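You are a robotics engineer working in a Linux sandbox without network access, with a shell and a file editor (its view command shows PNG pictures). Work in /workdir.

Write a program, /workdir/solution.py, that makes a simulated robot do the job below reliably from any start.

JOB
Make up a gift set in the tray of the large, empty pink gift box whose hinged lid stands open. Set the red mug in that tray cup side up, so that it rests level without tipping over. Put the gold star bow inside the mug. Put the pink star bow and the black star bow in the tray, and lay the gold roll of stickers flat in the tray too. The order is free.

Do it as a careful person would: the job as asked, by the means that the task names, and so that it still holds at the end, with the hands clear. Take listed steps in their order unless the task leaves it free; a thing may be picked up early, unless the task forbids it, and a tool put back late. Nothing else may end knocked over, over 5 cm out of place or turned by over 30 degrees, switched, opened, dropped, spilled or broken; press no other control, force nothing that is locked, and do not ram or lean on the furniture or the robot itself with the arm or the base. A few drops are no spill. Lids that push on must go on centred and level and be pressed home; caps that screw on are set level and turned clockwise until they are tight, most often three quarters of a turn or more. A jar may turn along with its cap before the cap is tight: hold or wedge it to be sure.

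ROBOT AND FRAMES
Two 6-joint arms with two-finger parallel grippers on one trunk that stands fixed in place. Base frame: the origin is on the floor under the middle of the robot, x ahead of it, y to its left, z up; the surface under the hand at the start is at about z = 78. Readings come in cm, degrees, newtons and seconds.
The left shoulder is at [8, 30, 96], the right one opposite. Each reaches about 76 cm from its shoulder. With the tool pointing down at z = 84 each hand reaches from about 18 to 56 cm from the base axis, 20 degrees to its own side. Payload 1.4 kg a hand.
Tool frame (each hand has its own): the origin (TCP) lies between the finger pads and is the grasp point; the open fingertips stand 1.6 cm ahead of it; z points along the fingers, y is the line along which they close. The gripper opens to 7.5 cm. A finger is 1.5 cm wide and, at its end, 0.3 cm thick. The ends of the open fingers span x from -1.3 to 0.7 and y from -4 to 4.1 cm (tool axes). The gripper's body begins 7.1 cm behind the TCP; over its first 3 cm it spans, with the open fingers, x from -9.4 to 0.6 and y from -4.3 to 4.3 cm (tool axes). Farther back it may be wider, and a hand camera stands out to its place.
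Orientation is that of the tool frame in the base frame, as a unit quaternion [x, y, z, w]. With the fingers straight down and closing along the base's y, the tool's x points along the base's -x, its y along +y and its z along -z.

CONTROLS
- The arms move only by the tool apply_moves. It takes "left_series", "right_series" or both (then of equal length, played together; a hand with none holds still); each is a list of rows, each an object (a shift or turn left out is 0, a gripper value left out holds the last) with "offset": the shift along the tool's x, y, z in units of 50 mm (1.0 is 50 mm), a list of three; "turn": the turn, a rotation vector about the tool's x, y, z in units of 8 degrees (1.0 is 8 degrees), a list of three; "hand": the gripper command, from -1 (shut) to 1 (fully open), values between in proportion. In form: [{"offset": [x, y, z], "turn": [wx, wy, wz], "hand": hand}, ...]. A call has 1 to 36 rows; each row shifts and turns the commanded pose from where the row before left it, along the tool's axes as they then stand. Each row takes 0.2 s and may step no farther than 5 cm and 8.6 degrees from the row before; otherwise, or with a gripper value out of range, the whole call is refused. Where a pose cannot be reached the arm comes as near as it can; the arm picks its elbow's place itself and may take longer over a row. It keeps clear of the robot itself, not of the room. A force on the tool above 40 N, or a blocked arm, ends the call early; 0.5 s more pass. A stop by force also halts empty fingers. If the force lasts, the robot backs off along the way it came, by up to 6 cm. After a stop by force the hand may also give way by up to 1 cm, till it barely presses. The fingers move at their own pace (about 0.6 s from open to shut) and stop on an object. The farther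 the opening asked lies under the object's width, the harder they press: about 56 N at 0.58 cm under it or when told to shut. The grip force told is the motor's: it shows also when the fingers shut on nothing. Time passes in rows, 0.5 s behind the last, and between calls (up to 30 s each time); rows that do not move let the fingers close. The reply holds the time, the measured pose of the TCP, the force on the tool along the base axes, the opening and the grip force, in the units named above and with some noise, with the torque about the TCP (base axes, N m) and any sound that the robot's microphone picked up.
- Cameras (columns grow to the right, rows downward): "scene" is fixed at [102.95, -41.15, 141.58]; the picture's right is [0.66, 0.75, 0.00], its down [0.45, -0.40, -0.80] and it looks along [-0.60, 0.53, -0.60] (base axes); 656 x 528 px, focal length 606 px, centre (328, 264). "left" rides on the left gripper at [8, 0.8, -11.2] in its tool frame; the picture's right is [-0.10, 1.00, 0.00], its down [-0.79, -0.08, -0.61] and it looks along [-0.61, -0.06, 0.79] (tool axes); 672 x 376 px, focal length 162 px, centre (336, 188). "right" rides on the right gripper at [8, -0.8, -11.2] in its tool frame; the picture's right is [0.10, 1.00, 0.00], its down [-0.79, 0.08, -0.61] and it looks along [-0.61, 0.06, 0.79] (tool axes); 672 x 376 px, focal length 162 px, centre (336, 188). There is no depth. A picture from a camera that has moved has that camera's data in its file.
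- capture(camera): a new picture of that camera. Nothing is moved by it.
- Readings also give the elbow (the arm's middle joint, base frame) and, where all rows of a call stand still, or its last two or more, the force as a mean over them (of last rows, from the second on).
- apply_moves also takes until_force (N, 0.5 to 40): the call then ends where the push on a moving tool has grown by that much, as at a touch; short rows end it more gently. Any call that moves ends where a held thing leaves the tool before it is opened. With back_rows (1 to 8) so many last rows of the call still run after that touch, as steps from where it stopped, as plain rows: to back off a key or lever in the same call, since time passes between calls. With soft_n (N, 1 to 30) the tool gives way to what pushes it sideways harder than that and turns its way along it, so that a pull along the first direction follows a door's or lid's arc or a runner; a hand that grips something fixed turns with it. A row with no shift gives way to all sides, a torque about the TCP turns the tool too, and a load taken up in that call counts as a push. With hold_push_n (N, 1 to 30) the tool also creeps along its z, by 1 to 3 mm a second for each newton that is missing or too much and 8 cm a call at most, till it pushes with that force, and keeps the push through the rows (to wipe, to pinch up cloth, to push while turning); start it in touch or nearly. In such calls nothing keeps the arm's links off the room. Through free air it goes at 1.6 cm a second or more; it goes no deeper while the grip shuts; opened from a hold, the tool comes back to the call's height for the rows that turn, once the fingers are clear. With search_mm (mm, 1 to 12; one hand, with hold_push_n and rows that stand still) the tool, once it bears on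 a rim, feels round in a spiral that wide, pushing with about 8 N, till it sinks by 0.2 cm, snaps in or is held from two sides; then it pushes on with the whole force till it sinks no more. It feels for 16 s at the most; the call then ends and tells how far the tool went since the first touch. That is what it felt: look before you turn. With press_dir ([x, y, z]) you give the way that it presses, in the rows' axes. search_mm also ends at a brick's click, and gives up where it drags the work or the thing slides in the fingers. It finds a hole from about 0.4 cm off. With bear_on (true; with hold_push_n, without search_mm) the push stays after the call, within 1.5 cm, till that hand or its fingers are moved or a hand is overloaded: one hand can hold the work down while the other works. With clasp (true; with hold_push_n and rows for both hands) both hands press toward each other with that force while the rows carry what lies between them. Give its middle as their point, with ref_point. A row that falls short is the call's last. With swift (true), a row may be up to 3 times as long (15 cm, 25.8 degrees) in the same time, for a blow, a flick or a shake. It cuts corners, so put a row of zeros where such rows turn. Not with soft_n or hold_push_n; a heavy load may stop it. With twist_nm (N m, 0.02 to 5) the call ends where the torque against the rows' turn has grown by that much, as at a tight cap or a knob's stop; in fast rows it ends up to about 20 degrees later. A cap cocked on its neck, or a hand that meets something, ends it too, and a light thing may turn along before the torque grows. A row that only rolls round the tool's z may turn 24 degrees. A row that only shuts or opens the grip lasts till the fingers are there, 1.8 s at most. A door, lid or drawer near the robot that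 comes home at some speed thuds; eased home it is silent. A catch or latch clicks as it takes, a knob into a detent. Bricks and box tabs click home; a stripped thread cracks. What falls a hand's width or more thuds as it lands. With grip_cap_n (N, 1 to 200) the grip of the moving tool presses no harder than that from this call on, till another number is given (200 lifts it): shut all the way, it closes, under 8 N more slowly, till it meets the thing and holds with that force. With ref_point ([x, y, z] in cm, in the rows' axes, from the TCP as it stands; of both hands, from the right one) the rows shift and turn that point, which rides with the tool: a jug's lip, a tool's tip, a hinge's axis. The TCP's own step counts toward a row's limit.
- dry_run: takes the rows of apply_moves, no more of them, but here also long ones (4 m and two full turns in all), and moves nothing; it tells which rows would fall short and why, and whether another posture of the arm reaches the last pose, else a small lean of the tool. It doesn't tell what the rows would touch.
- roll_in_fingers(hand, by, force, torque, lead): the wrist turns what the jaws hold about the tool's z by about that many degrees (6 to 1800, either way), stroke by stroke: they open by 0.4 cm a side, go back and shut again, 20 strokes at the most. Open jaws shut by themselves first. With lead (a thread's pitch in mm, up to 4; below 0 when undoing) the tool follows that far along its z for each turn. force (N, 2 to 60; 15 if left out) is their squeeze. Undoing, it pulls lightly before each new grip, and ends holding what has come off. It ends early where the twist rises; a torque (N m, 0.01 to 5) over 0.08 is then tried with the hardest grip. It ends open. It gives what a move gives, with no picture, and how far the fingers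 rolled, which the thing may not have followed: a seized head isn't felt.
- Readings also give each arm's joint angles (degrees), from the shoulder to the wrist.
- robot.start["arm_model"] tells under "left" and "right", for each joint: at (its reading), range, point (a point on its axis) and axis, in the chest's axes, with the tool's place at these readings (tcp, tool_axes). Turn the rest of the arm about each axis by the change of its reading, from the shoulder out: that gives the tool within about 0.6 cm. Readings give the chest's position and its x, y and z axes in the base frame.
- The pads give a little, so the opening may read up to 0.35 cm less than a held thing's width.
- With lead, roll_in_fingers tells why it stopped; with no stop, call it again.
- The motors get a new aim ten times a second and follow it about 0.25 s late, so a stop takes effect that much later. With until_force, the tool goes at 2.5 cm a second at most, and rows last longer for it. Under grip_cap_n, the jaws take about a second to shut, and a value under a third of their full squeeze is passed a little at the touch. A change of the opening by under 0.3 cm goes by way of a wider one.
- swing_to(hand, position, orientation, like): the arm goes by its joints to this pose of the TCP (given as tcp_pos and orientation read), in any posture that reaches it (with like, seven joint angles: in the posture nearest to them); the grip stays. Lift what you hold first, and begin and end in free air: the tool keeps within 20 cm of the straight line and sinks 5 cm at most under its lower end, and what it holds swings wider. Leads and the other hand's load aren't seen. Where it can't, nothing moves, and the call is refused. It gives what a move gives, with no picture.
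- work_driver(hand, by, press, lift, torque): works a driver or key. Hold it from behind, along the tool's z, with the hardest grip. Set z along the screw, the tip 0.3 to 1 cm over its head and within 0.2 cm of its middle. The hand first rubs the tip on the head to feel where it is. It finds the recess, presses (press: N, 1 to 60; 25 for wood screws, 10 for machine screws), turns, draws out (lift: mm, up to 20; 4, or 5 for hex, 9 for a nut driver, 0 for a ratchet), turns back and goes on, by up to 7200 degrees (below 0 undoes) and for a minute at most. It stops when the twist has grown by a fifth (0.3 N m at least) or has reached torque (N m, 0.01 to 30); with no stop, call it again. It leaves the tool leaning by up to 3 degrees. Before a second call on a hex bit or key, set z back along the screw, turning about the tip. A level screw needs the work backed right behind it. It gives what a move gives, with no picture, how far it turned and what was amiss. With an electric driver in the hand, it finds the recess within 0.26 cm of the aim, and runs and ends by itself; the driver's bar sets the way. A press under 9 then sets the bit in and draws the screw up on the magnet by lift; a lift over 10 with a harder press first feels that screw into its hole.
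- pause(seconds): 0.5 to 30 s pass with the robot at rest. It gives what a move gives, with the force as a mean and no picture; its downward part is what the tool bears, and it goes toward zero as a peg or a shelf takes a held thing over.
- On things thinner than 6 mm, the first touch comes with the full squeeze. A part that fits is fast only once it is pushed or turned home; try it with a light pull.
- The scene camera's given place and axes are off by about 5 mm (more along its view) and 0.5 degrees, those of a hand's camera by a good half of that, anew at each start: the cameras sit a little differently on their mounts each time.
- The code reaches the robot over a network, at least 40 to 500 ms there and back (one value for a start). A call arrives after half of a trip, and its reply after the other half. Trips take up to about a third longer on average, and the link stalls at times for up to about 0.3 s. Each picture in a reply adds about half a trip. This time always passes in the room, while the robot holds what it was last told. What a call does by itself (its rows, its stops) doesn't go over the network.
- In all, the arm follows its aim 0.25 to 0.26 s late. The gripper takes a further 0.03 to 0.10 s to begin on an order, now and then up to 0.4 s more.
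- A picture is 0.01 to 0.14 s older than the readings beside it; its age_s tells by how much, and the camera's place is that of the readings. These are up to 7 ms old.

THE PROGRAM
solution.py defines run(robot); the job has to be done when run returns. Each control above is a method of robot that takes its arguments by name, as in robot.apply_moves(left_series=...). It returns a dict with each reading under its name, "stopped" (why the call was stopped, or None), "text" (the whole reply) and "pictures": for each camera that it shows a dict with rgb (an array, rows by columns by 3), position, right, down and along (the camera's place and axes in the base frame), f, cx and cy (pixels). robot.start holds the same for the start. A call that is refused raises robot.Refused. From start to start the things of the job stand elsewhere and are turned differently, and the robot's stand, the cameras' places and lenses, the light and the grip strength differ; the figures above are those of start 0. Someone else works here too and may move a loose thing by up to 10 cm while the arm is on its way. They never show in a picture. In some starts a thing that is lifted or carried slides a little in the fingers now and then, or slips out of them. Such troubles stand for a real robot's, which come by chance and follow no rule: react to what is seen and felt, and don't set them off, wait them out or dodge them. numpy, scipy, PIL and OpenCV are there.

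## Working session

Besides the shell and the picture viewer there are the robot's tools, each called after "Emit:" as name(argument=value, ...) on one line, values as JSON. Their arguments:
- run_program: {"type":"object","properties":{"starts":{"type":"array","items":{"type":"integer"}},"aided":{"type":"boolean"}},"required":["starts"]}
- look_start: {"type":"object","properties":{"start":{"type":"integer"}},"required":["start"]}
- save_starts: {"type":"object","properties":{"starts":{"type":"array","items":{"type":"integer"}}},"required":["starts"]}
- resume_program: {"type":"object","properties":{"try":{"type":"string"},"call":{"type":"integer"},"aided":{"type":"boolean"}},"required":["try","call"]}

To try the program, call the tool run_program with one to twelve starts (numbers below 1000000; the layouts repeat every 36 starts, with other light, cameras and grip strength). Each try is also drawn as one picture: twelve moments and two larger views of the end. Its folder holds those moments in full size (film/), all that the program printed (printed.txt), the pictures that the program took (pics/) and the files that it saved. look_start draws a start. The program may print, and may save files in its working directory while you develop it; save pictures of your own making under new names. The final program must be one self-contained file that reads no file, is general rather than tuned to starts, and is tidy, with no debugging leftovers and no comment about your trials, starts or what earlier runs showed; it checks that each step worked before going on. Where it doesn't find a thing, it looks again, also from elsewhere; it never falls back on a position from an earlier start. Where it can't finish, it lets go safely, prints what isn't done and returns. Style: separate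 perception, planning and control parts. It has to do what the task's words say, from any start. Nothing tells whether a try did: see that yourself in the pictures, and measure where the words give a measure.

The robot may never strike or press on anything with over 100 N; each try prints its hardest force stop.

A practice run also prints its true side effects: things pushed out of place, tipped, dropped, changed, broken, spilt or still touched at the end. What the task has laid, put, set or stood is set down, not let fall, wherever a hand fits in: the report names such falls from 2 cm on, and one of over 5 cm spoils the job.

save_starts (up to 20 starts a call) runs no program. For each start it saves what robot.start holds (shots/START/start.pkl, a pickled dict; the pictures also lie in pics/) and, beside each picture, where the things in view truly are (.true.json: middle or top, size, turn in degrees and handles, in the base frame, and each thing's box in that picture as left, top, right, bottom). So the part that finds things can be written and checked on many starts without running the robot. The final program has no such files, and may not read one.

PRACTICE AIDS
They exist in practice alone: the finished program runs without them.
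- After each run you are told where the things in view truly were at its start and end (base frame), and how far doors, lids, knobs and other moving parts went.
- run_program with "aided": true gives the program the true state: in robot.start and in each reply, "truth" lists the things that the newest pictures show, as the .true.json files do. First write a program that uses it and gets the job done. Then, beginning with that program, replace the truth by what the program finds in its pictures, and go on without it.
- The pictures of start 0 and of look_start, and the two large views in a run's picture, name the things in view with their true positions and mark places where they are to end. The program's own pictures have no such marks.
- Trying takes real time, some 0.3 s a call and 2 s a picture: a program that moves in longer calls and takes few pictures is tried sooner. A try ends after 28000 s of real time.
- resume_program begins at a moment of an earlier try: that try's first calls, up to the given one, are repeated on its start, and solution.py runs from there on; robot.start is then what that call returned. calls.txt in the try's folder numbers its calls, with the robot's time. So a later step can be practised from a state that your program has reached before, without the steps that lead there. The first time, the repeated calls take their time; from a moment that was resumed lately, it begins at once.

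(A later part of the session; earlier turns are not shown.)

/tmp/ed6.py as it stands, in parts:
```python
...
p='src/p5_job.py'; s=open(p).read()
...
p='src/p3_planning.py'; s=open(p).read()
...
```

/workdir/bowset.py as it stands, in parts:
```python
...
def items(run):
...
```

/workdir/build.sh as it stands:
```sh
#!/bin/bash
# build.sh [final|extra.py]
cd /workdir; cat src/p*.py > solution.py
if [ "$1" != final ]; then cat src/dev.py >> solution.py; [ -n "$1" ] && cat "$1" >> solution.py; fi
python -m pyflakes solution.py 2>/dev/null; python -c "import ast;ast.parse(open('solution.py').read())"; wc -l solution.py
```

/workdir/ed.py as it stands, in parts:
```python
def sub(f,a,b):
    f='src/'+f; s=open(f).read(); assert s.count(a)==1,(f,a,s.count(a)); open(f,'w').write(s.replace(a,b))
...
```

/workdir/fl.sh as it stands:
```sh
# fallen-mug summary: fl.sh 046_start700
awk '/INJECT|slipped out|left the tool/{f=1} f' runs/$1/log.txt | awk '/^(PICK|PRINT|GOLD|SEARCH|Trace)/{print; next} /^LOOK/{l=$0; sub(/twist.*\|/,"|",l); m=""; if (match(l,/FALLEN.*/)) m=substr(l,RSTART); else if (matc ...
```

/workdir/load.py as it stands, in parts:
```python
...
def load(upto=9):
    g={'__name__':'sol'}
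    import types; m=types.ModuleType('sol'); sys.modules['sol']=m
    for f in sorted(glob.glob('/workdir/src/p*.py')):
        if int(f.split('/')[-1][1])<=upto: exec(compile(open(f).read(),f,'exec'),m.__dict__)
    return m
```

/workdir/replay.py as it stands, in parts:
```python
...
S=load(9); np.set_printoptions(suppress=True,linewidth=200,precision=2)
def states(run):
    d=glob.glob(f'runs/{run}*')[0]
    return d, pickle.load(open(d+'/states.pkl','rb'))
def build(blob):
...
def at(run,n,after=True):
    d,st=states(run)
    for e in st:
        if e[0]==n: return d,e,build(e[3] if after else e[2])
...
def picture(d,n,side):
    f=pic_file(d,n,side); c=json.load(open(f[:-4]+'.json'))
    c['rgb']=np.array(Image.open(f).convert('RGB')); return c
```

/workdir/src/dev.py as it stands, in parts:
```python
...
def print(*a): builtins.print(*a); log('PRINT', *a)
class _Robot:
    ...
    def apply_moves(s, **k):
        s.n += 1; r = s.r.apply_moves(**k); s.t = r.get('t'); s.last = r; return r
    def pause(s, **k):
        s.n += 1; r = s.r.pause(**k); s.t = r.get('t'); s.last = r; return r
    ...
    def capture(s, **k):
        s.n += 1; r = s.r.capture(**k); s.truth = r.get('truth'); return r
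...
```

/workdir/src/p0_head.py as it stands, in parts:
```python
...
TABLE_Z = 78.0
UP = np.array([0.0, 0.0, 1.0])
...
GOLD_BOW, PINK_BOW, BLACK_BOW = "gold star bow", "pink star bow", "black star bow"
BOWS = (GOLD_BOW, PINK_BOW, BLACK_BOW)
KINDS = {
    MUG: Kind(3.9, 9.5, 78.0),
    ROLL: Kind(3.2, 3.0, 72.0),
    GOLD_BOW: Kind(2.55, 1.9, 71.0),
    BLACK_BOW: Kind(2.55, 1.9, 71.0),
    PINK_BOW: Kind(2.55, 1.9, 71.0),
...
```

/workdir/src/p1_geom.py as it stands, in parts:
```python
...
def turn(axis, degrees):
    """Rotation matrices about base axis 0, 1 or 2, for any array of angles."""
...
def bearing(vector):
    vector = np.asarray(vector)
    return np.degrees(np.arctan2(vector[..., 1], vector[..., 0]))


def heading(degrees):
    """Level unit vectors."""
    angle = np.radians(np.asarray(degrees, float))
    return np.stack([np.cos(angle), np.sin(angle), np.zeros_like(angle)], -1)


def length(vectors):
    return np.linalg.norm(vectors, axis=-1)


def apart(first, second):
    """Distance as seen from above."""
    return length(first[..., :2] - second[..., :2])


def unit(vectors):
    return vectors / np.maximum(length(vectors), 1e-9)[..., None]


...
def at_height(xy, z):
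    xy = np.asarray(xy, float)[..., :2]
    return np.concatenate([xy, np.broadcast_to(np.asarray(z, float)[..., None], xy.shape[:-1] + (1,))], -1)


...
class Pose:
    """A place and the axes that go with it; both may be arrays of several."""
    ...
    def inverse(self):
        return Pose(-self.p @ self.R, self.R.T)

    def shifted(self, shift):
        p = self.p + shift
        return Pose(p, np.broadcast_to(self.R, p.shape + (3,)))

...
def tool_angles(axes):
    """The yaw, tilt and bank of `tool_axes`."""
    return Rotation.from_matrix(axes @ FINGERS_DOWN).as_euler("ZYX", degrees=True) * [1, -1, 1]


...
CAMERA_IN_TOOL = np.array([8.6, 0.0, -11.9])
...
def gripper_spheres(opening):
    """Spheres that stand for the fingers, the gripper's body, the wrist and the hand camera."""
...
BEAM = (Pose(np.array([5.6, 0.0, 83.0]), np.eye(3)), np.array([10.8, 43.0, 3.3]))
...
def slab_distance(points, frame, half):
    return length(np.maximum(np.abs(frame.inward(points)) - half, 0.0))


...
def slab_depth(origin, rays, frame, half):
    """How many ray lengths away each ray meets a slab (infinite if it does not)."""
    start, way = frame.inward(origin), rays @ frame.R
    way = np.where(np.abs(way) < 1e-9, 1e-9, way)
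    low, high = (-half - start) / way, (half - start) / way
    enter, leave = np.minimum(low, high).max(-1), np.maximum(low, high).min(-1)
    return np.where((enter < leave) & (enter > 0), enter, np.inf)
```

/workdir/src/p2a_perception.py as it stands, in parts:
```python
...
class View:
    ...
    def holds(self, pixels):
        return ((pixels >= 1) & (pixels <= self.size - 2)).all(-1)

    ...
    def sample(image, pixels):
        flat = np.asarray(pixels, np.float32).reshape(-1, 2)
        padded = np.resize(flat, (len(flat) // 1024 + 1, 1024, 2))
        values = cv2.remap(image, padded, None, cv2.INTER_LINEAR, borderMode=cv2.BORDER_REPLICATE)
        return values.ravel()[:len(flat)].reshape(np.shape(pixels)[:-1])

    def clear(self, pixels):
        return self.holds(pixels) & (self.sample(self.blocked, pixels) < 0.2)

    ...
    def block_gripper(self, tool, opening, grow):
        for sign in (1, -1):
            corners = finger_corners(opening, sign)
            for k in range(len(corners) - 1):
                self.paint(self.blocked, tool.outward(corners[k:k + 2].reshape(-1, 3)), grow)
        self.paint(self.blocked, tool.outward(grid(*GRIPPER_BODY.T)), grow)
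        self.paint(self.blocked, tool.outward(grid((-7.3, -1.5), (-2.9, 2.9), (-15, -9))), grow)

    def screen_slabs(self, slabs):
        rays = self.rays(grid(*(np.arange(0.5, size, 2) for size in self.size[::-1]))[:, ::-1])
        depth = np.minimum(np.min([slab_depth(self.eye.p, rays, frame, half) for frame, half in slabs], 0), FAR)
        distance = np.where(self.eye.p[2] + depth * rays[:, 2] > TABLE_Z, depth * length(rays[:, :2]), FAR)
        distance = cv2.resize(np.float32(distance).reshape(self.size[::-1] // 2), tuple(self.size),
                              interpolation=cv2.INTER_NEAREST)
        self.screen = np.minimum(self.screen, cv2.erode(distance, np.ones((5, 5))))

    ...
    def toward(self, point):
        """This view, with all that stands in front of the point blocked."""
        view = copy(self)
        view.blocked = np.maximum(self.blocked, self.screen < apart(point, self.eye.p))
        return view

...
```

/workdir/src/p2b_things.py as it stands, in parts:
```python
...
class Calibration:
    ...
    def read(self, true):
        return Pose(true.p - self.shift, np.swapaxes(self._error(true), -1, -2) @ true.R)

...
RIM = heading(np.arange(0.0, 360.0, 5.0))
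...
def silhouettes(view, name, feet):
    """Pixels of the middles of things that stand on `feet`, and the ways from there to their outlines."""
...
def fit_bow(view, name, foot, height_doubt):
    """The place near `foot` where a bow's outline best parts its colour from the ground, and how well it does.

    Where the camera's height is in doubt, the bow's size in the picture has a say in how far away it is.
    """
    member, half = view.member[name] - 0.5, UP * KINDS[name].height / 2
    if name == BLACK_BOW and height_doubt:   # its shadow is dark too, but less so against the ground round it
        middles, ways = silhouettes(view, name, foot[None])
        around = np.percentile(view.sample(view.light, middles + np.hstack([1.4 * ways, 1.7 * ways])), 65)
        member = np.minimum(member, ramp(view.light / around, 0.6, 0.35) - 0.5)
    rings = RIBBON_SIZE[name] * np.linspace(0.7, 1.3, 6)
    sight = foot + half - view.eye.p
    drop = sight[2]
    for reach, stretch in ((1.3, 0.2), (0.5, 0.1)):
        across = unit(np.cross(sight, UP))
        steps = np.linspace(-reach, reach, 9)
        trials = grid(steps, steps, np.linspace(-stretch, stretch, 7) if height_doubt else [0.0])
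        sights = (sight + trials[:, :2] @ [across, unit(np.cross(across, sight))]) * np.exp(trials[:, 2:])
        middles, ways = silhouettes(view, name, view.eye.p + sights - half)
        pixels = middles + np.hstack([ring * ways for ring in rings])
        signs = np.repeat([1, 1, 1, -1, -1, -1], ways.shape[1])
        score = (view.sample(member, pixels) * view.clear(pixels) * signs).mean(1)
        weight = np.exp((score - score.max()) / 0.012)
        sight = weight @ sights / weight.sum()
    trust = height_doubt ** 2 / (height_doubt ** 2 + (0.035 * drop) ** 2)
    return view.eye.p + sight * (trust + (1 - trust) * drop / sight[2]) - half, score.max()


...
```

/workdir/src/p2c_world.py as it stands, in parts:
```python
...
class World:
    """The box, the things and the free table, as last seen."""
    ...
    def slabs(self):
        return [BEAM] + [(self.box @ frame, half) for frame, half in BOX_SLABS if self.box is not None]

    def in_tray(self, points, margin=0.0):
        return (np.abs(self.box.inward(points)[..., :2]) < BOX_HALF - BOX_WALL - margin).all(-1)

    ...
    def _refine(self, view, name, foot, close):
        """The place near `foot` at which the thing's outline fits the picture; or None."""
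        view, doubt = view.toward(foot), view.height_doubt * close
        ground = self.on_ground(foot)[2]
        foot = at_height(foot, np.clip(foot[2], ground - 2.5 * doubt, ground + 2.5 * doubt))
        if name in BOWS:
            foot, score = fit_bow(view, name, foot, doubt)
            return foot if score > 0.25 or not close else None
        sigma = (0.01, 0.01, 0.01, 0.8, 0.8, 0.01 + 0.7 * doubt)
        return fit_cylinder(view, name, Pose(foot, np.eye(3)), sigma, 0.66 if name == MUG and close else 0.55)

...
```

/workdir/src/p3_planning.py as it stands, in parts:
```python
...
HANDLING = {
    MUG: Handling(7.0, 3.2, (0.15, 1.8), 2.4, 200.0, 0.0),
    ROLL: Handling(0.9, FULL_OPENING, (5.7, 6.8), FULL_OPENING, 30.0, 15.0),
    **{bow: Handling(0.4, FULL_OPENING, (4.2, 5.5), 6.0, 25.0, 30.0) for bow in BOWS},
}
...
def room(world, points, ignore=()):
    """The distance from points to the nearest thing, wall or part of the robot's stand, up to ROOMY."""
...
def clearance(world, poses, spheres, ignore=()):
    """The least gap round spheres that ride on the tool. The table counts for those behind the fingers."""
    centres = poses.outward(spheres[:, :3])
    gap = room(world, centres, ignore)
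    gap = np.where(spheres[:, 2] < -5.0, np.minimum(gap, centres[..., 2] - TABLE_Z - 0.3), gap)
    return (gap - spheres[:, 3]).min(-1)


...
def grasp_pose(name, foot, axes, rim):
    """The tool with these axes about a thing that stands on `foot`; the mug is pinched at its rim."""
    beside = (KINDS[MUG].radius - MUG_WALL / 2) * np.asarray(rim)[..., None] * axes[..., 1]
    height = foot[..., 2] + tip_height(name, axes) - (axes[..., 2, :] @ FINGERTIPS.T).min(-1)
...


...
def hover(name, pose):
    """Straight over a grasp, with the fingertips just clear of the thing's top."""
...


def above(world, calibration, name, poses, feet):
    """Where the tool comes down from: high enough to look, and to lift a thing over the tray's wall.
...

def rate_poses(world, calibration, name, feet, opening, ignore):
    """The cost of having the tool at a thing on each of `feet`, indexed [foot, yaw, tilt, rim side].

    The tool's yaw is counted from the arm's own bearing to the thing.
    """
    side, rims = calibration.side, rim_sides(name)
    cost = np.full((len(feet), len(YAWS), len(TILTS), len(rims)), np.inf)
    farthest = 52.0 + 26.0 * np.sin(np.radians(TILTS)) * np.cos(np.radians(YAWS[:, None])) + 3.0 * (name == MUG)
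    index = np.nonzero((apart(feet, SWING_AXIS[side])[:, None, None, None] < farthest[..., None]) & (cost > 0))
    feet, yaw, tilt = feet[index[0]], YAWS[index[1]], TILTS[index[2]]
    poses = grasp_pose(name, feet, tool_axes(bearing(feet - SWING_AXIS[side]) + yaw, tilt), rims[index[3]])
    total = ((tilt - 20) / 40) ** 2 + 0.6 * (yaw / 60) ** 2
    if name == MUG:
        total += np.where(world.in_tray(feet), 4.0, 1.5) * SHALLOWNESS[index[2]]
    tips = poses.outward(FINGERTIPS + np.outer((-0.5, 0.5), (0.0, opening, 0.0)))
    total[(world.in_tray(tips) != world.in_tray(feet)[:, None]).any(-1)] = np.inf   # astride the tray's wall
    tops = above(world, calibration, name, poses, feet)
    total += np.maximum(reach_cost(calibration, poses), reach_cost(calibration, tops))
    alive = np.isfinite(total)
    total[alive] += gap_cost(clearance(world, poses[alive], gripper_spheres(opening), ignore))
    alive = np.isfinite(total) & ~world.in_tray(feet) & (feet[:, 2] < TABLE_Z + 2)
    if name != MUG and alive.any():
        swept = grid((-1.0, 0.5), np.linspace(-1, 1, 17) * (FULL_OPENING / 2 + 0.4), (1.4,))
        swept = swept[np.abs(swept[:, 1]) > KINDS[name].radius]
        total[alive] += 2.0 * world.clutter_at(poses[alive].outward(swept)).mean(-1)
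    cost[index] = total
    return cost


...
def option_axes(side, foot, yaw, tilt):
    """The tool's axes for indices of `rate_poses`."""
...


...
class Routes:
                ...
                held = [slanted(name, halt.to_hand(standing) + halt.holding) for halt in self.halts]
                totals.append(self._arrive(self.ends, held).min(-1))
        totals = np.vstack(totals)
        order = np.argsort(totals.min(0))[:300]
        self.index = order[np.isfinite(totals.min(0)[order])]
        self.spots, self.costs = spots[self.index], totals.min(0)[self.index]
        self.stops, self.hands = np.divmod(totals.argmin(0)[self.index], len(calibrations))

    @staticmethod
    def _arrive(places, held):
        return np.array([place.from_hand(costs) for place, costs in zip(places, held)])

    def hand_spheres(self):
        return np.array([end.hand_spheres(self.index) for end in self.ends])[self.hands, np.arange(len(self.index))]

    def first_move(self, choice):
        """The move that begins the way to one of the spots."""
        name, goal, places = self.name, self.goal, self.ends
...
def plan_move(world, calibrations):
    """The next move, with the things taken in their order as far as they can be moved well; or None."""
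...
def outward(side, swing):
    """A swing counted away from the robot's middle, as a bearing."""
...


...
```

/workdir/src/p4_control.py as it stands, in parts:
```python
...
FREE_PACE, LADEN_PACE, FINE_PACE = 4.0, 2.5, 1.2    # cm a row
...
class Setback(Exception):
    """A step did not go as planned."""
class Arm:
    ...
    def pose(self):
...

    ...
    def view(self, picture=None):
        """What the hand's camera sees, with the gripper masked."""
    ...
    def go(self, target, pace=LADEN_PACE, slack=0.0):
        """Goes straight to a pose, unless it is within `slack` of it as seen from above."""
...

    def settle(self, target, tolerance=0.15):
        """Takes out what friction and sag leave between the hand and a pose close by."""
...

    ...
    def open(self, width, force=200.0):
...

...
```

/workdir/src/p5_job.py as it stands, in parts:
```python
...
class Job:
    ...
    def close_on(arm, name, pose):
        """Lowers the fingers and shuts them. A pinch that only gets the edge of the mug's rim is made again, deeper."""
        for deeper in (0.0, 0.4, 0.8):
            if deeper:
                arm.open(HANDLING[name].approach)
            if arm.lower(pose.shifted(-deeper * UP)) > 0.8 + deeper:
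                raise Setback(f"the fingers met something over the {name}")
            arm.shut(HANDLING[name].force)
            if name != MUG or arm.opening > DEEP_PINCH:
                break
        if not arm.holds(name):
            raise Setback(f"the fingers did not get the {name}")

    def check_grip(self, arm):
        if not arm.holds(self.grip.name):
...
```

```bash
cd /workdir && sed -n 19,25p src/p5_job.py; sed -n 48,76p src/p5_job.py; sed -n 89,130p src/p5_job.py; sed -n 22,32p src/p4_control.py; cat load.py; cat > hid.py <<'E'
# bows seen close by a hand: fit score, visible share and error against the truth
import sys,glob,pickle,numpy as np,os
from multiprocessing import Pool
from replay import *
def work(d):
    out=[]
    try: st=pickle.load(open(d+'/states.pkl','rb'))
    except Exception: return out
    box=None
    for n,side,b,a,T in st:
        if not T: continue
        for t in T:
            if t['name']=='large magnetic gift box': box=S.Pose(S.at_height(np.array(t['centre']),78.),S.turn(2,t['yaw']+90))
        if side=='scene' or box is None or n==0: continue
        W0,_,g=build(b); W,A,_=build(a)
        if W.box is None or g: continue
        arm=A[side]; arm.clenched=False
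        for name in S.BOWS:
            if name not in W0.things or S.apart(W0.things[name].p,arm.pose.p)>3 or W0.in_tray(W0.things[name].p): continue
            foot=W0.things[name].p
            if foot[0]>float(sys.argv[1]): continue
            try: view=arm.view(picture(d,n,side))
            except Exception as e: continue
            view.eye,view.height_doubt=arm.pose@arm.calibration.mount,0.25
            view.block_gripper(arm.pose,arm.opening,3); view.screen_slabs(W.slabs())
            v=view.toward(foot); f,s=S.fit_bow(v,name,S.at_height(foot,78.),0.25)
            m,w=S.silhouettes(v,name,f[None]); share=v.clear(m+w).mean()
            X=W.box@box.inverse(); tr=[X.outward(np.array(t['centre'],float)) for t in T if t['name']=='star bow']
            if not tr: continue
            tr=min(tr,key=lambda c:S.apart(c,f))
            out.append(f"{d[5:]} {n} {side[0]} {name[:5]} z{arm.pose.p[2]:.0f} {S.tool_angles(arm.pose.R)[:2].round()} true {tr[:2].round(1)} prior {(foot-tr)[:2].round(1)} fit {(f-tr)[:2].round(1)} s {s:.2f} share {share:.2f}")
    return out
if __name__=='__main__':
    ds=[d for d in sorted(glob.glob('runs/*')) if os.path.exists(d+'/states.pkl') and int(d[5:8])>=25]
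    for o in Pool(8).map(work,ds):
        for l in o: print(' '.join(l.split()))
E
timeout 300 python3 hid.py 23.5 2>&1 | tail -40
```

```text
    def __init__(self, robot):
        self.robot = robot
        self.world = World()
        self.arms = {side: Arm(robot, side) for side in SIDES}
        self.grip = None
        self.searches = 0

    def step(self):
        """Does the next thing that is due; tells whether there is any use in going on."""
        world = self.world
        if not world.undone():
            self.inspect()
            return bool(world.undone())
        if world.missing() and self.searches == 0:
            self.search()
        if world.fallen and self.rescue_mug():
            return True
        move = None
        if world.box is not None:
            for arm in self.arms.values():
                self.find_bearings(arm)
            move = plan_move(world, [arm.calibration for arm in self.arms.values()])
        if move is None:
            world.drop_look_alikes()
            self.search()
            world.reconsider_decoys()
            return self.searches <= MOST_SEARCHES
        arm = self.arms[move.side]
        self.make_way(arm)
        self.pick(arm, move)
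        self.set_down(arm, move.goal, move.wish)
        self.look_from_afar()
        if move.goal == MUG:
            self.look_into_mug()
        return True

    def look_from_afar(self, picture=None):
        view = View(picture or self.robot.capture(camera="scene")["pictures"]["scene"])
        for side, arm in self.arms.items():
            view.block_arm(side, arm.pose, arm.opening)
        self.world.locate_box(view)
        if self.world.box is not None:
            self.world.observe(view, from_hand=False)

    def look(self, arm, picture=None):
        """Looks with a hand's camera; tells whether the box was seen where it is known to be.

        A hand that could not be calibrated on the box is only trusted about what lies right before it.
        """
        world, view = self.world, arm.view(picture)
        if self.grip is not None:
            self.grip.pose = held_pose(view, self.grip.name, arm.pose, self.grip.pose, world.handle_bearings())
        if world.box is None:
            world.locate_box(view)
        sure = world.box is not None and calibrate(view, world.box, arm.calibration, arm.read, self.grip is not None)
        if arm.calibration.known:
            world.observe(view, from_hand=True)
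        elif world.box is not None and arm.bearing_looks == len(BEARING_LOOKS):
            view.height_doubt, view.reach = 1.5, 21.0
            world.observe(view, from_hand=True)
        return sure

    def find_bearings(self, arm):
        """Shows the box and the open fingers to the hand's camera until both have been fitted."""
        toward = np.clip(bearing(self.world.box.p - SWING_AXIS[arm.side]), -35.0, 35.0)
        for swing, yaw in BEARING_LOOKS[arm.bearing_looks:]:
            if arm.calibration.known and arm.mount_fitted:
                return
            arm.bearing_looks += 1
            self.visit(arm, raised_pose(arm.side, toward + swing, 42.0, yaw, 35.0))

    def visit(self, arm, pose):
        """Looks from a pose, if the hand can get there."""
        self.make_way(arm)
        if pose is not None and self.attempt(self.travel, arm, pose):
            self.look(arm)

    def clear_view(self, swing):
    def __init__(self, robot, side):
        self.robot, self.side = robot, side
        self._take(robot.start)
        self.aim = self.command = self.read   # the command is the aim, raised against the sag of a load
        self.adrift = False                   # whether the robot's own commanded pose may differ from ours
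        self.clenched = self.bears_mug = False
        self.told_mount = self.read.inverse() @ camera_pose(robot.start["pictures"][side])
        self.calibration = Calibration(side, self.told_mount)
        self.mount_fitted = False
        self.bearing_looks = 0

import glob,sys
def load(upto=9):
    g={'__name__':'sol'}
    import types; m=types.ModuleType('sol'); sys.modules['sol']=m
    for f in sorted(glob.glob('/workdir/src/p*.py')):
        if int(f.split('/')[-1][1])<=upto: exec(compile(open(f).read(),f,'exec'),m.__dict__)
    return m
054_start860 111 r black z83 [11. 11.] true [22.7 15.1] prior [ 0. -0.] fit [ 0.4 -0. ] s 0.30 share 0.72
054_start860 115 r black z83 [10. 11.] true [22.7 15.1] prior [ 0.5 -0. ] fit [ 0.2 -0.2] s 0.31 share 0.72
055_start932 126 r black z83 [12. 10.] true [22.4 17.8] prior [-0.6 -0.5] fit [ 0.5 -0.5] s 0.31 share 0.72
056_start932 124 r black z83 [11. 10.] true [22.4 17.8] prior [-0.1 0.2] fit [0.2 0.1] s 0.26 share 0.61
057_start942 126 l black z91 [21. 1.] true [21.2 24. ] prior [-0.3 0.8] fit [-0.4 0.2] s 0.36 share 1.00
057_start942 129 l black z83 [20. 0.] true [21.2 24. ] prior [-0.4 0.2] fit [0.3 0.3] s 0.30 share 0.72
065_start1088 109 l black z92 [6. 1.] true [18.5 13.4] prior [ 0.3 -0.8] fit [0.2 0.3] s 0.15 share 0.39
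065_start1088 111 l black z83 [6. 1.] true [18.5 13.4] prior [ 0.3 -0.8] fit [ 1.3 -0.6] s 0.06 share 0.06
```

```bash
cd /workdir && sed -n 41,52p src/p4_control.py; cat > hid2.py <<'E'
from replay import *
d,e,(W,A,_)=at('065_start1088',109,after=False)
name=S.BLACK_BOW
for foot in (W.things[name].p, np.array([19.5,13.4,78]), np.array([21.,13.4,78])):
  print('foot',foot)
  for side,arm in A.items():
    c=S.rate_poses(W,arm.calibration,name,foot[None],7.5,(name,))[0,...,0]
    for y,t in zip(*np.nonzero(np.isfinite(c))):
        ax=S.option_axes(side,foot,y,t); g=S.grasp_pose(name,foot,ax,0); o=[]
        for p in (S.above(W,arm.calibration,name,g,foot),S.hover(name,g)):
            eye=p.outward(S.CAMERA_IN_TOOL); pts=foot+S.at_height(2.5*S.RIM[::4],0.9); r=pts-eye
            dep=S.slab_depth(eye,S.unit(r),*S.BEAM); o.append((dep>S.length(r)).mean())
        print(' ',side,S.tool_angles(ax)[:2].round(),round(c[y,t],1),np.round(o,2),'gap',round(float(S.clearance(W,g,S.gripper_spheres(7.5),(name,))),2))
E
python3 hid2.py; grep -n "def slab_depth" -A10 src/p1_geom.py; grep -n "BLACK_BOW" src/p0_head.py src/p1_geom.py | head; sed -n 630,660p src/p3_planning.py; sed -n 151,157p src/p5_job.py
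```

```text
    def view(self, picture=None):
        """What the hand's camera sees, with the gripper masked."""
        view = View(picture or self.robot.capture(camera=self.side)["pictures"][self.side])
        self.read = view.eye @ self.told_mount.inverse()
        if not self.mount_fitted and self.opening > FULL_OPENING - 0.2:
            mount = fit_mount(view, self.read, self.opening)
            if mount is not None:
                self.calibration.mount, self.mount_fitted = mount, True
        view.eye = self.pose @ self.calibration.mount
        view.block_gripper(self.pose, self.opening, 2 if self.mount_fitted else 6)
        return view

foot [18.74 12.66 78.32]
  left [-14. -15.] 5.8 [0.72 0.61] gap 0.49
  left [-14.  -0.] 19.8 [0.5 0. ] gap 0.2
  left [  6. -15.] 3.9 [0.61 0.5 ] gap 0.92
  left [ 6. -0.] 3.6 [0.5 0. ] gap 0.81
  right [-17. -15.] 15.1 [0.72 0.61] gap 0.34
  right [13. -0.] 18.8 [0.39 0.  ] gap 0.23
foot [19.5 13.4 78. ]
  left [-31. -15.] 17.0 [1.   0.83] gap 0.26
  left [-11. -15.] 2.3 [0.83 0.72] gap 1.46
  left [-11.  -0.] 2.2 [0.61 0.28] gap 1.17
  left [  9. -15.] 2.3 [0.83 0.72] gap 1.57
  left [ 9. -0.] 2.0 [0.61 0.28] gap 1.32
  left [ 9. 10.] 21.4 [0.39 0.  ] gap 0.15
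  right [-17. -15.] 4.5 [0.83 0.72] gap 1.06
  right [-17.  -0.] 4.9 [0.61 0.28] gap 0.64
  right [13. -0.] 2.9 [0.5  0.28] gap 1.02
foot [21.  13.4 78. ]
  left [-48. -15.] 3.2 [1. 1.] gap 0.93
  left [-28. -15.] 1.5 [1. 1.] gap 1.92
  left [-28.  -0.] 1.6 [1.   0.72] gap 1.29
  left [-28.  10.] 16.4 [0.83 0.39] gap 0.24
  left [ -8. -15.] 1.2 [1. 1.] gap 3.0
  left [-8. -0.] 0.6 [1.   0.61] gap 2.93
  left [-8. 10.] 0.6 [0.72 0.17] gap 1.75
  left [-8. 20.] 5.7 [0.5 0. ] gap 0.45
  left [ 12. -15.] 1.6 [1. 1.] gap 2.82
  left [12. -0.] 1.0 [1.   0.61] gap 2.57
  left [12. 10.] 1.4 [0.72 0.17] gap 1.41
  left [12. 20.] 14.4 [0.5 0. ] gap 0.29
  left [ 42. -15.] 3.9 [1. 1.] gap 1.2
  left [42. -0.] 16.5 [1. 1.] gap 0.28
  right [-19. -15.] 2.8 [1. 1.] gap 2.42
  right [-19.  -0.] 2.2 [1.   0.61] gap 1.99
  right [-19.  10.] 3.6 [0.72 0.28] gap 0.87
  right [11. -0.] 1.3 [0.83 0.61] gap 2.67
  right [11. 10.] 1.3 [0.72 0.17] gap 1.51
  right [11. 20.] 9.9 [0.5 0. ] gap 0.38
  right [31. -0.] 2.9 [1.   0.83] gap 1.06
  right [131.  50.] 12.3 [1. 1.] gap 0.36
  right [161.  30.] 9.9 [1. 1.] gap 0.41
234:def slab_depth(origin, rays, frame, half):
235-    """How many ray lengths away each ray meets a slab (infinite if it does not)."""
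236-    start, way = frame.inward(origin), rays @ frame.R
237-    way = np.where(np.abs(way) < 1e-9, 1e-9, way)
238-    low, high = (-half - start) / way, (half - start) / way
239-    enter, leave = np.minimum(low, high).max(-1), np.maximum(low, high).min(-1)
240-    return np.where((enter < leave) & (enter > 0), enter, np.inf)
src/p0_head.py:37:GOLD_BOW, PINK_BOW, BLACK_BOW = "gold star bow", "pink star bow", "black star bow"
src/p0_head.py:38:BOWS = (GOLD_BOW, PINK_BOW, BLACK_BOW)
src/p0_head.py:43:    BLACK_BOW: Kind(2.55, 1.9, 71.0),
def raised_pose(side, swing, radius, yaw, tilt):
    """The hand well over all things, at a bearing and a distance from its shoulder."""
    return Pose(at_height(SWING_AXIS[side] + radius * heading(swing), 97.0), tool_axes(swing + yaw, tilt))


def plan_viewpoint(world, calibration, point, most_slant):
    """The cost and the pose of having the hand's camera look down on a point.

    For a far point the hand is rolled, so that the long side of the picture reaches back under it.
    """
    swing = bearing(point - SWING_AXIS[calibration.side])
    ahead, z, yaw, tilt, roll = grid(np.arange(-24.0, 1.0, 2.0), np.arange(92.0, 117.0, 4.0), YAWS, TILTS,
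                                     (-90.0, 0.0, 90.0)).T
    axes = tool_axes(swing + yaw, tilt) @ turn(2, roll)
    places = point + ahead[:, None] * heading(swing) - axes @ calibration.mount.p
    poses = Pose(at_height(places, z), axes)
    eyes = poses @ calibration.mount
    sight = point - eyes.p
    right, down, along = np.einsum("nij,ni->jn", eyes.R, sight)
    in_view = (np.abs(right) < 1.55 * along) & (np.abs(down + 0.58 * along) < 0.33 * along)
    slant = np.degrees(np.arctan2(length(sight[:, :2]), -sight[:, 2]))
    cost = (slant / 12) ** 2 + ((sight[:, 2] + 22.0) / 10) ** 2 + (right / np.maximum(along, 1.0)) ** 2
    cost[~in_view | (slant > most_slant)] = np.inf
    cost += reach_cost(calibration, poses) + 0.5 * (yaw / 60) ** 2 + np.abs(roll) / 90
    alive = np.isfinite(cost)
    if alive.any():
        cost[alive] += gap_cost(clearance(world, poses[alive], gripper_spheres(FULL_OPENING)) - 2.0)
    return cost.min(), poses[cost.argmin()]
    def look_at(self, point, most_slant):
        """Looks down on a point with the hand that gets the better view of it."""
        views = [plan_viewpoint(self.world, arm.calibration, point, most_slant) for arm in self.arms.values()]
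        best = int(np.argmin([cost for cost, _ in views]))
        if np.isfinite(views[best][0]):
            self.visit(self.arms[SIDES[best]], views[best][1])
```

```bash
cd /workdir && cat > e17.py <<'E'
from ed import sub
sub('src/p2b_things.py','''    """The place near `foot` where a bow's outline best parts its colour from the ground, and how well it does.

    Where''','''    """The place near `foot` where a bow's outline best parts its colour from the ground, how well, and how much shows.

    Where''')
sub('src/p2b_things.py','''        score = (view.sample(member, pixels) * view.clear(pixels) * signs).mean(1)
''','''        shown = view.clear(pixels)
        score = (view.sample(member, pixels) * shown * signs).mean(1)
''')
sub('src/p2b_things.py','''    return view.eye.p + sight * (trust + (1 - trust) * drop / sight[2]) - half, score.max()
''','''    middle = view.eye.p + sight * (trust + (1 - trust) * drop / sight[2])
    return middle - half, score.max(), shown[score.argmax()].mean()
''')
sub('src/p2c_world.py','''            foot, score = fit_bow(view, name, foot, doubt)
            return foot if score > 0.25 or not close else None
''','''            foot, score, shown = fit_bow(view, name, foot, doubt)
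            needed = 0.25 if self.in_tray(foot) else np.clip(shown / 3, 0.11, 0.25)
            return foot if score > needed or not close else None
''')
sub('src/p3_planning.py','''def rate_poses(world''','''def hidden_share(name, poses, feet):
    """How much of a thing the robot's own beam hides from the hand's camera."""
    eyes = poses.outward(CAMERA_IN_TOOL[None])
    sights = feet[:, None] + at_height(KINDS[name].radius * RIM[::6], 1.0) - eyes
    return (slab_depth(eyes, sights, *BEAM) < 1.0).mean(-1)


def rate_poses(world''')
sub('src/p3_planning.py','''    alive = np.isfinite(total) & ~world.in_tray(feet) & (feet[:, 2] < TABLE_Z + 2)
''','''    alive = np.isfinite(total) & (slab_distance(feet, *BEAM) < length(CAMERA_IN_TOOL))
    total[alive] += 6.0 * hidden_share(name, hover(name, poses[alive]), feet[alive]) ** 2
    alive = np.isfinite(total) & ~world.in_tray(feet) & (feet[:, 2] < TABLE_Z + 2)
''')
sub('src/p5_job.py','''    @staticmethod
    def close_on(arm, name, pose):''','''    def close_on(self, arm, name, pose):''')
sub('src/p5_job.py','''        if not arm.holds(name):
            raise Setback(f"the fingers did not get the {name}")

    def check_grip''','''        if name in BOWS and abs(arm.opening - KINDS[name].height) < 0.7:
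            self.lay_flat(arm, name)
            raise Setback(f"the {name} stood on its edge")
        if not arm.holds(name):
            raise Setback(f"the fingers did not get the {name}")

    def lay_flat(self, arm, name):
        """Tips over a bow that stands on its edge between the fingers, to the side that has more room."""
        opening = HANDLING[name].release
        arm.open(opening)
        raised = arm.pose.shifted(2.8 * UP)
        ends = [raised.shifted(way * (opening / 2 + 1.5) * heading(bearing(raised.R[:, 1]))) for way in (-1, 1)]
        gaps = [clearance(self.world, end, gripper_spheres(opening), (name,)) for end in ends]
        if max(gaps) > 0.3:
            arm.go(raised, FINE_PACE)
            arm.settle(raised)
            arm.go(ends[np.argmax(gaps)], FINE_PACE)
            self.world.strayed.add(name)

    def check_grip''')
E
PYTHONPATH=. python3 e17.py; grep -n "fit_bow(" src/p*.py; sed -i 's/f,s=S.fit_bow/f,s,_=S.fit_bow/' hid.py
cat > x_resume.py <<'E'


_run_r = run
def run(robot):
    start = dict(robot.start); pics = {}
    for cam in ('scene', 'left', 'right'):
        pics[cam] = robot.capture(camera=cam)['pictures'][cam]
    start.update(robot.pause(seconds=0.5)); start['pictures'] = pics
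    robot.start = start
    _i = Job.__init__
    def init(job, r):
        _i(job, r); job.world.bow_let_go = np.array([51., 17, 88]); job.world.bow_seen_in_mug = True
        for a in job.arms.values(): a.adrift = True
    Job.__init__ = init
    _u = World.undone
    World.undone = lambda w: [n for n in _u(w) if n == BLACK_BOW]
    Job.inspect = lambda job: None
    _run_r(robot)
E
cat > hid3.py <<'E'
from replay import *
import time
d,e,(W,A,_)=at('065_start1088',109,after=False)
for p in ([18.74,12.66],[19.5,13.4],[21,13.4],[23,15],[18.3,20]):
    W.things[S.BLACK_BOW].p[:2]=p; t=time.time(); m=S.plan_move(W,[a.calibration for a in A.values()]); print(p,m.name,m.side,S.tool_angles(m.axes).round(),m.goal,m.wish.p,round(m.cost,1),round(time.time()-t,1))
E
python3 hid3.py; ./build.sh x_resume.py
```

```text
src/p2b_things.py:153:def fit_bow(view, name, foot, height_doubt):
src/p2c_world.py:286:            foot, score = fit_bow(view, name, foot, doubt)
[18.74, 12.66] black star bow left [ 6. -0.  0.] table [27.  6. 78.] 5.3 1.2
[19.5, 13.4] black star bow right [13. -0.  0.] tray [ 54.17 -23.7   78.3 ] 3.2 1.1
[21, 13.4] black star bow right [11. 10. -0.] tray [ 55.65 -23.74  78.3 ] 1.4 1.1
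[23, 15] black star bow right [29. 10.  0.] tray [ 55.65 -23.74  78.3 ] 0.5 1.1
[18.3, 20] black star bow left [ 1. -0.  0.] table [27.  9. 78.] 5.0 1.1
2625 solution.py
Traceback (most recent call last):
  File "/workdir/e17.py", line 2, in <module>
    sub('src/p2b_things.py','''    """The place near `foot` where a bow's outline best parts its colour from the ground, and how well it does.
    ~~~^^^^^^^^^^^^^^^^^^^^^^^^^^^^^^^^^^^^^^^^^^^^^^^^^^^^^^^^^^^^^^^^^^^^^^^^^^^^^^^^^^^^^^^^^^^^^^^^^^^^^^^^^^^^^^^^^^^^^^^^^^^^^^^^^^^^^^^
    
    
        Where''','''    """The place near `foot` where a bow's outline best parts its colour from the ground, how well, and how much shows.
        ^^^^^^^^^^^^^^^^^^^^^^^^^^^^^^^^^^^^^^^^^^^^^^^^^^^^^^^^^^^^^^^^^^^^^^^^^^^^^^^^^^^^^^^^^^^^^^^^^^^^^^^^^^^^^^^^^^^^^^^^^^^^^^^^^^^
    
    
        Where''')
        ^^^^^^^^^
  File "/workdir/ed.py", line 2, in sub
    f='src/'+f; s=open(f).read(); assert s.count(a)==1,(f,a,s.count(a)); open(f,'w').write(s.replace(a,b))
                  ~~~~^^^
FileNotFoundError: [Errno 2] No such file or directory: 'src/src/p2b_things.py'
```

Emit:
resume_program(try="064_start1088", call=113, aided=true)

```text
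start 1088: the program ran to its end; ended at 735 s after 249 calls; force stops 0; side effects: none; picture: runs/066_start1088/film.png
truly, at the start (base frame, cm): mug middle [52.1, 15.5, 82.7], turned -65.0 degrees; pink large magnetic gift box tray top [62.0, -14.0, 78.2], turned -92.0 degrees; star bow middle [29.6, 29.4, 78.9], turned -9.0 degrees; star bow middle [30.2, 12.8, 78.9], turned -113.0 degrees; star bow middle [18.8, 14.3, 78.9], turned -105.0 degrees; seal sticker roll middle [29.9, -23.7, 79.5], turned -167.0 degrees; cord offcut middle [31.9, -32.0, 78.2]; black rag middle [32.4, -8.0, 78.2]; ribbon spool middle [53.0, 54.0, 79.4], turned -164.0 degrees; large magnetic gift box middle [62.0, -14.0, 81.5], turned -92.0 degrees; gold magnetic gift box ribbon tab middle [70.8, 20.0, 79.3], turned to 0.0 degrees (shut -150.0, open 150.0); pink sliding gift box ribbon tab middle [73.4, 44.0, 80.3], turned to -0.0 degrees (shut -150.0, open 150.0); gold magnetic gift box lid middle [75.8, 20.0, 82.9], turned to -0.0 degrees (shut 0.0, open 125.0); magnetic gift box middle [77.0, 20.0, 80.5], turned -90.0 degrees; sliding gift box middle [51.0, 70.0, 80.2], turned -180.0 degrees; pink sliding gift box drawer middle [80.8, 44.0, 79.8], slid to -0.0 (shut 0.0, open 10.0)
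truly, at the end (base frame, cm): mug middle [52.1, 15.5, 82.7], turned -65.0 degrees; pink large magnetic gift box tray top [62.0, -14.0, 78.2], turned -92.0 degrees; star bow middle [51.7, 17.0, 79.6], turned 16.0 degrees; star bow middle [66.7, -14.5, 79.2], turned -159.0 degrees; star bow middle [18.5, 14.8, 80.4], turned -172.0 degrees; seal sticker roll middle [55.0, -13.4, 79.8], turned 139.0 degrees; ribbon spool middle [53.0, 54.0, 79.4], turned -164.0 degrees; sliding gift box middle [51.0, 70.0, 80.2], turned -180.0 degrees; cord offcut middle [31.9, -32.0, 78.2]; pink magnetic gift box ribbon tab middle [63.3, 68.0, 79.6], turned to 0.0 degrees (shut -150.0, open 150.0); smoothing block middle [51.0, 87.0, 79.1], turned -100.0 degrees; pink magnetic gift box lid middle [69.6, 68.0, 83.9], turned to -0.0 degrees (shut 0.0, open 125.0); magnetic gift box middle [71.0, 68.0, 81.0], turned -90.0 degrees
truly, parts that move: gold magnetic gift box ribbon tab turns from -150 (shut) to 150 (open) degrees: 0 at the start, 0 to 0 on the way, 0 at the end; pink sliding gift box ribbon tab turns from -150 (shut) to 150 (open) degrees: -0 at the start, -0 to -0 on the way, -0 at the end; gold magnetic gift box lid turns from 0 (shut) to 125 (open) degrees: -0 at the start, -0 to -0 on the way, -0 at the end; pink sliding gift box drawer slides from 0 (shut) to 100 (open) mm: -0 at the start, -0 to -0 on the way, -0 at the end; pink magnetic gift box ribbon tab turns from -150 (shut) to 150 (open) degrees: 0 at the start, 0 to 0 on the way, 0 at the end; pink magnetic gift box lid turns from 0 (shut) to 125 (open) degrees: -0 at the start, -0 to -0 on the way, -0 at the end; pink large magnetic gift box lid turns from 0 (shut) to 125 (open) degrees: 125 at the start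, 125 to 125 on the way, 125 at the end; pink large magnetic gift box ribbon tab turns from -150 (shut) to 150 (open) degrees: -124.6 at the start, -124.6 to -124.6 on the way, -124.6 at the end
Setback: the fingers did not get the black star bow
Not done: black star bow
```

```bash
cd /workdir; sed -i "s#'src/#'#" e17.py && PYTHONPATH=. python3 e17.py && python3 hid3.py; grep "PICK\|PRINT\|SEARCH\|^LOOK\| w [12]\.[0-9]* g" runs/066_start1088/log.txt | sed -E 's/lag \[[^]]*\] \[[^]]*\]//; s/twist.*\|//; s/red mu\[[^]]*\]//; s/gold r\[[^]]*\]//; s/pink s\[[^]]*\]//; s/ +/ /g' | cut -c1-110 | head -50
```

```text
[18.74, 12.66] black star bow left [  6. -15.  -0.] table [27.  6. 78.] 7.0 1.3
[19.5, 13.4] black star bow left [  9. -15.   0.] table [27.  6. 78.] 4.8 1.2
[21, 13.4] black star bow right [11. -0.  0.] tray [ 54.17 -23.7   78.3 ] 2.0 1.2
[23, 15] black star bow right [29. 10.  0.] tray [ 55.65 -23.74  78.3 ] 0.5 1.2
[18.3, 20] black star bow left [  1. -15.   0.] table [27.  9. 78.] 7.9 1.3
LOOK [0] scene None | h4
LOOK [0] left False h4
LOOK [0] right True h4
SEARCH ['black star bow'] set()
LOOK [4] scene None | h4
 [6] t215.7 l rows 6 at [12.27 65.6 97.17] [80. 20. 1.] F [ 1. -1. -1.] w 2.57 g 0.0 
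LOOK [10] scene None | h4
 [13] t229.0 l rows 16 at [34.72 22.16 97.14] [-15. 0. -1.] F [-3. 2. -1.] w 2.57 g 0.0 
LOOK [15] left True h4
 [16] t233.6 l rows 7 at [23.11 5.28 97.18] [-55. 1. -0.] F [1. 0. 0.] w 2.57 g 0.0 
LOOK [18] left True h3
 [19] t239.9 l rows 16 at [33.05 42.66 97.21] [25. 1. 0.] F [-6. -3. -3.] w 2.57 g 0.0 
LOOK [21] left True h3
 [22] t245.8 l rows 14 at [50.42 18.23 97.32] [-15. 17. -0.] F [-8. 2. -4.] w 2.57 g 0.1 
LOOK [24] left True h3
 [25] t252.1 l rows 16 at [32.52 -7.44 97.21] [-55. 17. 0.] F [-5. 7. -3.] w 2.57 g 0.0 
LOOK [27] left True h3
 [28] t260.0 l rows 23 at [47.6 49.34 97.36] [25. 17. 0.] F [-6. -4. -3.] w 2.57 g 0.1 
LOOK [30] left False h3
 [31] t265.9 l rows 15 at [31.46 55.55 96.78] [45. 20. 0.] F [4. 4. 1.] w 2.57 g 0.0 
LOOK [35] right True black [18.5 14. ] h3
 [38] t281.3 l rows 16 at [39.98 6.22 97.12] [-35. 35. -0.] F [-7. 5. -3.] w 2.57 g 0.0 
LOOK [40] left True black [18.5 14. ] h3
 [41] t285.2 l rows 4 at [30.06 -4.27 97.05] [-20. 35. -0.] F [-3. 7. -4.] w 2.57 g 0.1 
LOOK [43] left True black [18.5 14. ] h3
 [44] t289.9 l rows 8 at [46.39 19.22 97.17] [-50. 35. 0.] F [-7. 1. -4.] w 2.57 g 0.1 
LOOK [46] left True black [18.5 14. ] h3
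 [47] t296.3 l rows 16 at [31.39 55.33 97.1 ] [45. 21. -0.] F [-3. -3. -2.] w 2.57 g 0.1 
LOOK [51] right True black [18.5 14. ] h3
LOOK [54] right True black [18.5 14. ] h3
LOOK [57] right True black [18.5 14. ] h3
PICK black star bow left [ 8. -15. -0.] rim 0 -> table [27. 6. 78.] cost 7.0
LOOK [63] left True black [18.5 14. ] h3
LOOK [65] left False black [18.5 14. ] h3
 [69] t335.7 l rows 1 at [18.17 13.94 80.08] [ 8. -15. -0.] F [-1. 0. 1.] w 1.86 g 21.9 
 [70] t336.9 l rows 1 at [18.17 13.94 80.08] [ 8. -15. -0.] F [-1. 0. 1.] w 1.86 g 22.1 
PRINT Setback: the fingers did not get the black star bow
LOOK [73] scene None | black [17.7 13.9] h3
SEARCH ['black star bow'] set()
LOOK [76] scene None | h4
LOOK [81] scene None | h4
LOOK [86] left True h4
LOOK [89] left True h3
LOOK [92] left True h3
LOOK [95] left True h3
LOOK [98] left True h3
LOOK [101] left False h3
LOOK [106] right True h4
LOOK [109] right True h4
LOOK [112] right True h4
```

```bash
cd /workdir && python3 - <<'E'
s=open('x_resume.py').read()
s=s.replace("    Job.inspect = lambda job: None\n","""    Job.inspect = lambda job: None
    count = []
    def search(job):
        count.append(1)
        if len(count) == 1: job.world.things[BLACK_BOW] = Pose(np.array([18.5, 14.0, 78.0]), np.eye(3))
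        else: job.searches = 99
    Job.search = search
    _fb = Job.find_bearings
    def fb(job, arm):
        if not arm.calibration.known: _fb(job, arm)
    Job.find_bearings = fb
""").replace("    start = dict(robot.start); pics = {}\n","    start = dict(robot.start); pics = {}\n    robot.apply_moves(left_series=[{'hand': 1.0}], right_series=[{'hand': 1.0}])\n")
open('x_resume.py','w').write(s)
E
./build.sh x_resume.py; sed -n 26,41p src/p5_job.py
```

```text
2663 solution.py
    def run(self):
        pictures = self.robot.start["pictures"]
        self.look_from_afar(pictures["scene"])
        for side, arm in self.arms.items():
            self.look(arm, pictures[side])
        for _ in range(MOST_STEPS):
            try:
                if not self.step():
                    break
            except Setback as setback:
                print("Setback:", setback)
                self.recover()
        for arm in self.arms.values():
            self.attempt(self.park, arm)
        self.report()
```

Emit:
resume_program(try="064_start1088", call=113, aided=true)

```text
start 1088: the program ran to its end; ended at 291 s after 57 calls; force stops 0; side effects: none; picture: runs/067_start1088/film.png
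truly, at the start (base frame, cm): mug middle [52.1, 15.5, 82.7], turned -65.0 degrees; pink large magnetic gift box tray top [62.0, -14.0, 78.2], turned -92.0 degrees; star bow middle [29.6, 29.4, 78.9], turned -9.0 degrees; star bow middle [30.2, 12.8, 78.9], turned -113.0 degrees; star bow middle [18.8, 14.3, 78.9], turned -105.0 degrees; seal sticker roll middle [29.9, -23.7, 79.5], turned -167.0 degrees; cord offcut middle [31.9, -32.0, 78.2]; black rag middle [32.4, -8.0, 78.2]; ribbon spool middle [53.0, 54.0, 79.4], turned -164.0 degrees; large magnetic gift box middle [62.0, -14.0, 81.5], turned -92.0 degrees; gold magnetic gift box ribbon tab middle [70.8, 20.0, 79.3], turned to 0.0 degrees (shut -150.0, open 150.0); pink sliding gift box ribbon tab middle [73.4, 44.0, 80.3], turned to -0.0 degrees (shut -150.0, open 150.0); gold magnetic gift box lid middle [75.8, 20.0, 82.9], turned to -0.0 degrees (shut 0.0, open 125.0); magnetic gift box middle [77.0, 20.0, 80.5], turned -90.0 degrees; sliding gift box middle [51.0, 70.0, 80.2], turned -180.0 degrees; pink sliding gift box drawer middle [80.8, 44.0, 79.8], slid to -0.0 (shut 0.0, open 10.0)
truly, at the end (base frame, cm): mug middle [52.1, 15.5, 82.7], turned -65.0 degrees; pink large magnetic gift box tray top [62.0, -14.0, 78.2], turned -92.0 degrees; star bow middle [51.7, 17.0, 79.6], turned 16.0 degrees; star bow middle [66.7, -14.5, 79.2], turned -159.0 degrees; star bow middle [18.5, 8.0, 80.4], turned 144.0 degrees; seal sticker roll middle [55.0, -13.4, 79.8], turned 139.0 degrees; ribbon spool middle [53.0, 54.0, 79.4], turned -164.0 degrees; sliding gift box middle [51.0, 70.0, 80.2], turned -180.0 degrees; cord offcut middle [31.9, -32.0, 78.2]; pink magnetic gift box ribbon tab middle [63.3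, 68.0, 79.6], turned to 0.0 degrees (shut -150.0, open 150.0); magnetic gift box middle [71.0, 68.0, 81.0], turned -90.0 degrees
truly, parts that move: gold magnetic gift box ribbon tab turns from -150 (shut) to 150 (open) degrees: 0 at the start, 0 to 0 on the way, 0 at the end; pink sliding gift box ribbon tab turns from -150 (shut) to 150 (open) degrees: -0 at the start, -0 to -0 on the way, -0 at the end; gold magnetic gift box lid turns from 0 (shut) to 125 (open) degrees: -0 at the start, -0 to -0 on the way, -0 at the end; pink sliding gift box drawer slides from 0 (shut) to 100 (open) mm: -0 at the start, -0 to -0 on the way, -0 at the end; pink magnetic gift box ribbon tab turns from -150 (shut) to 150 (open) degrees: 0 at the start, 0 to 0 on the way, 0 at the end; pink magnetic gift box lid turns from 0 (shut) to 125 (open) degrees: -0 at the start, -0 to -0 on the way, -0 at the end
Setback: the black star bow stood on its edge
Setback: the black star bow stood on its edge
Not done: black star bow
```

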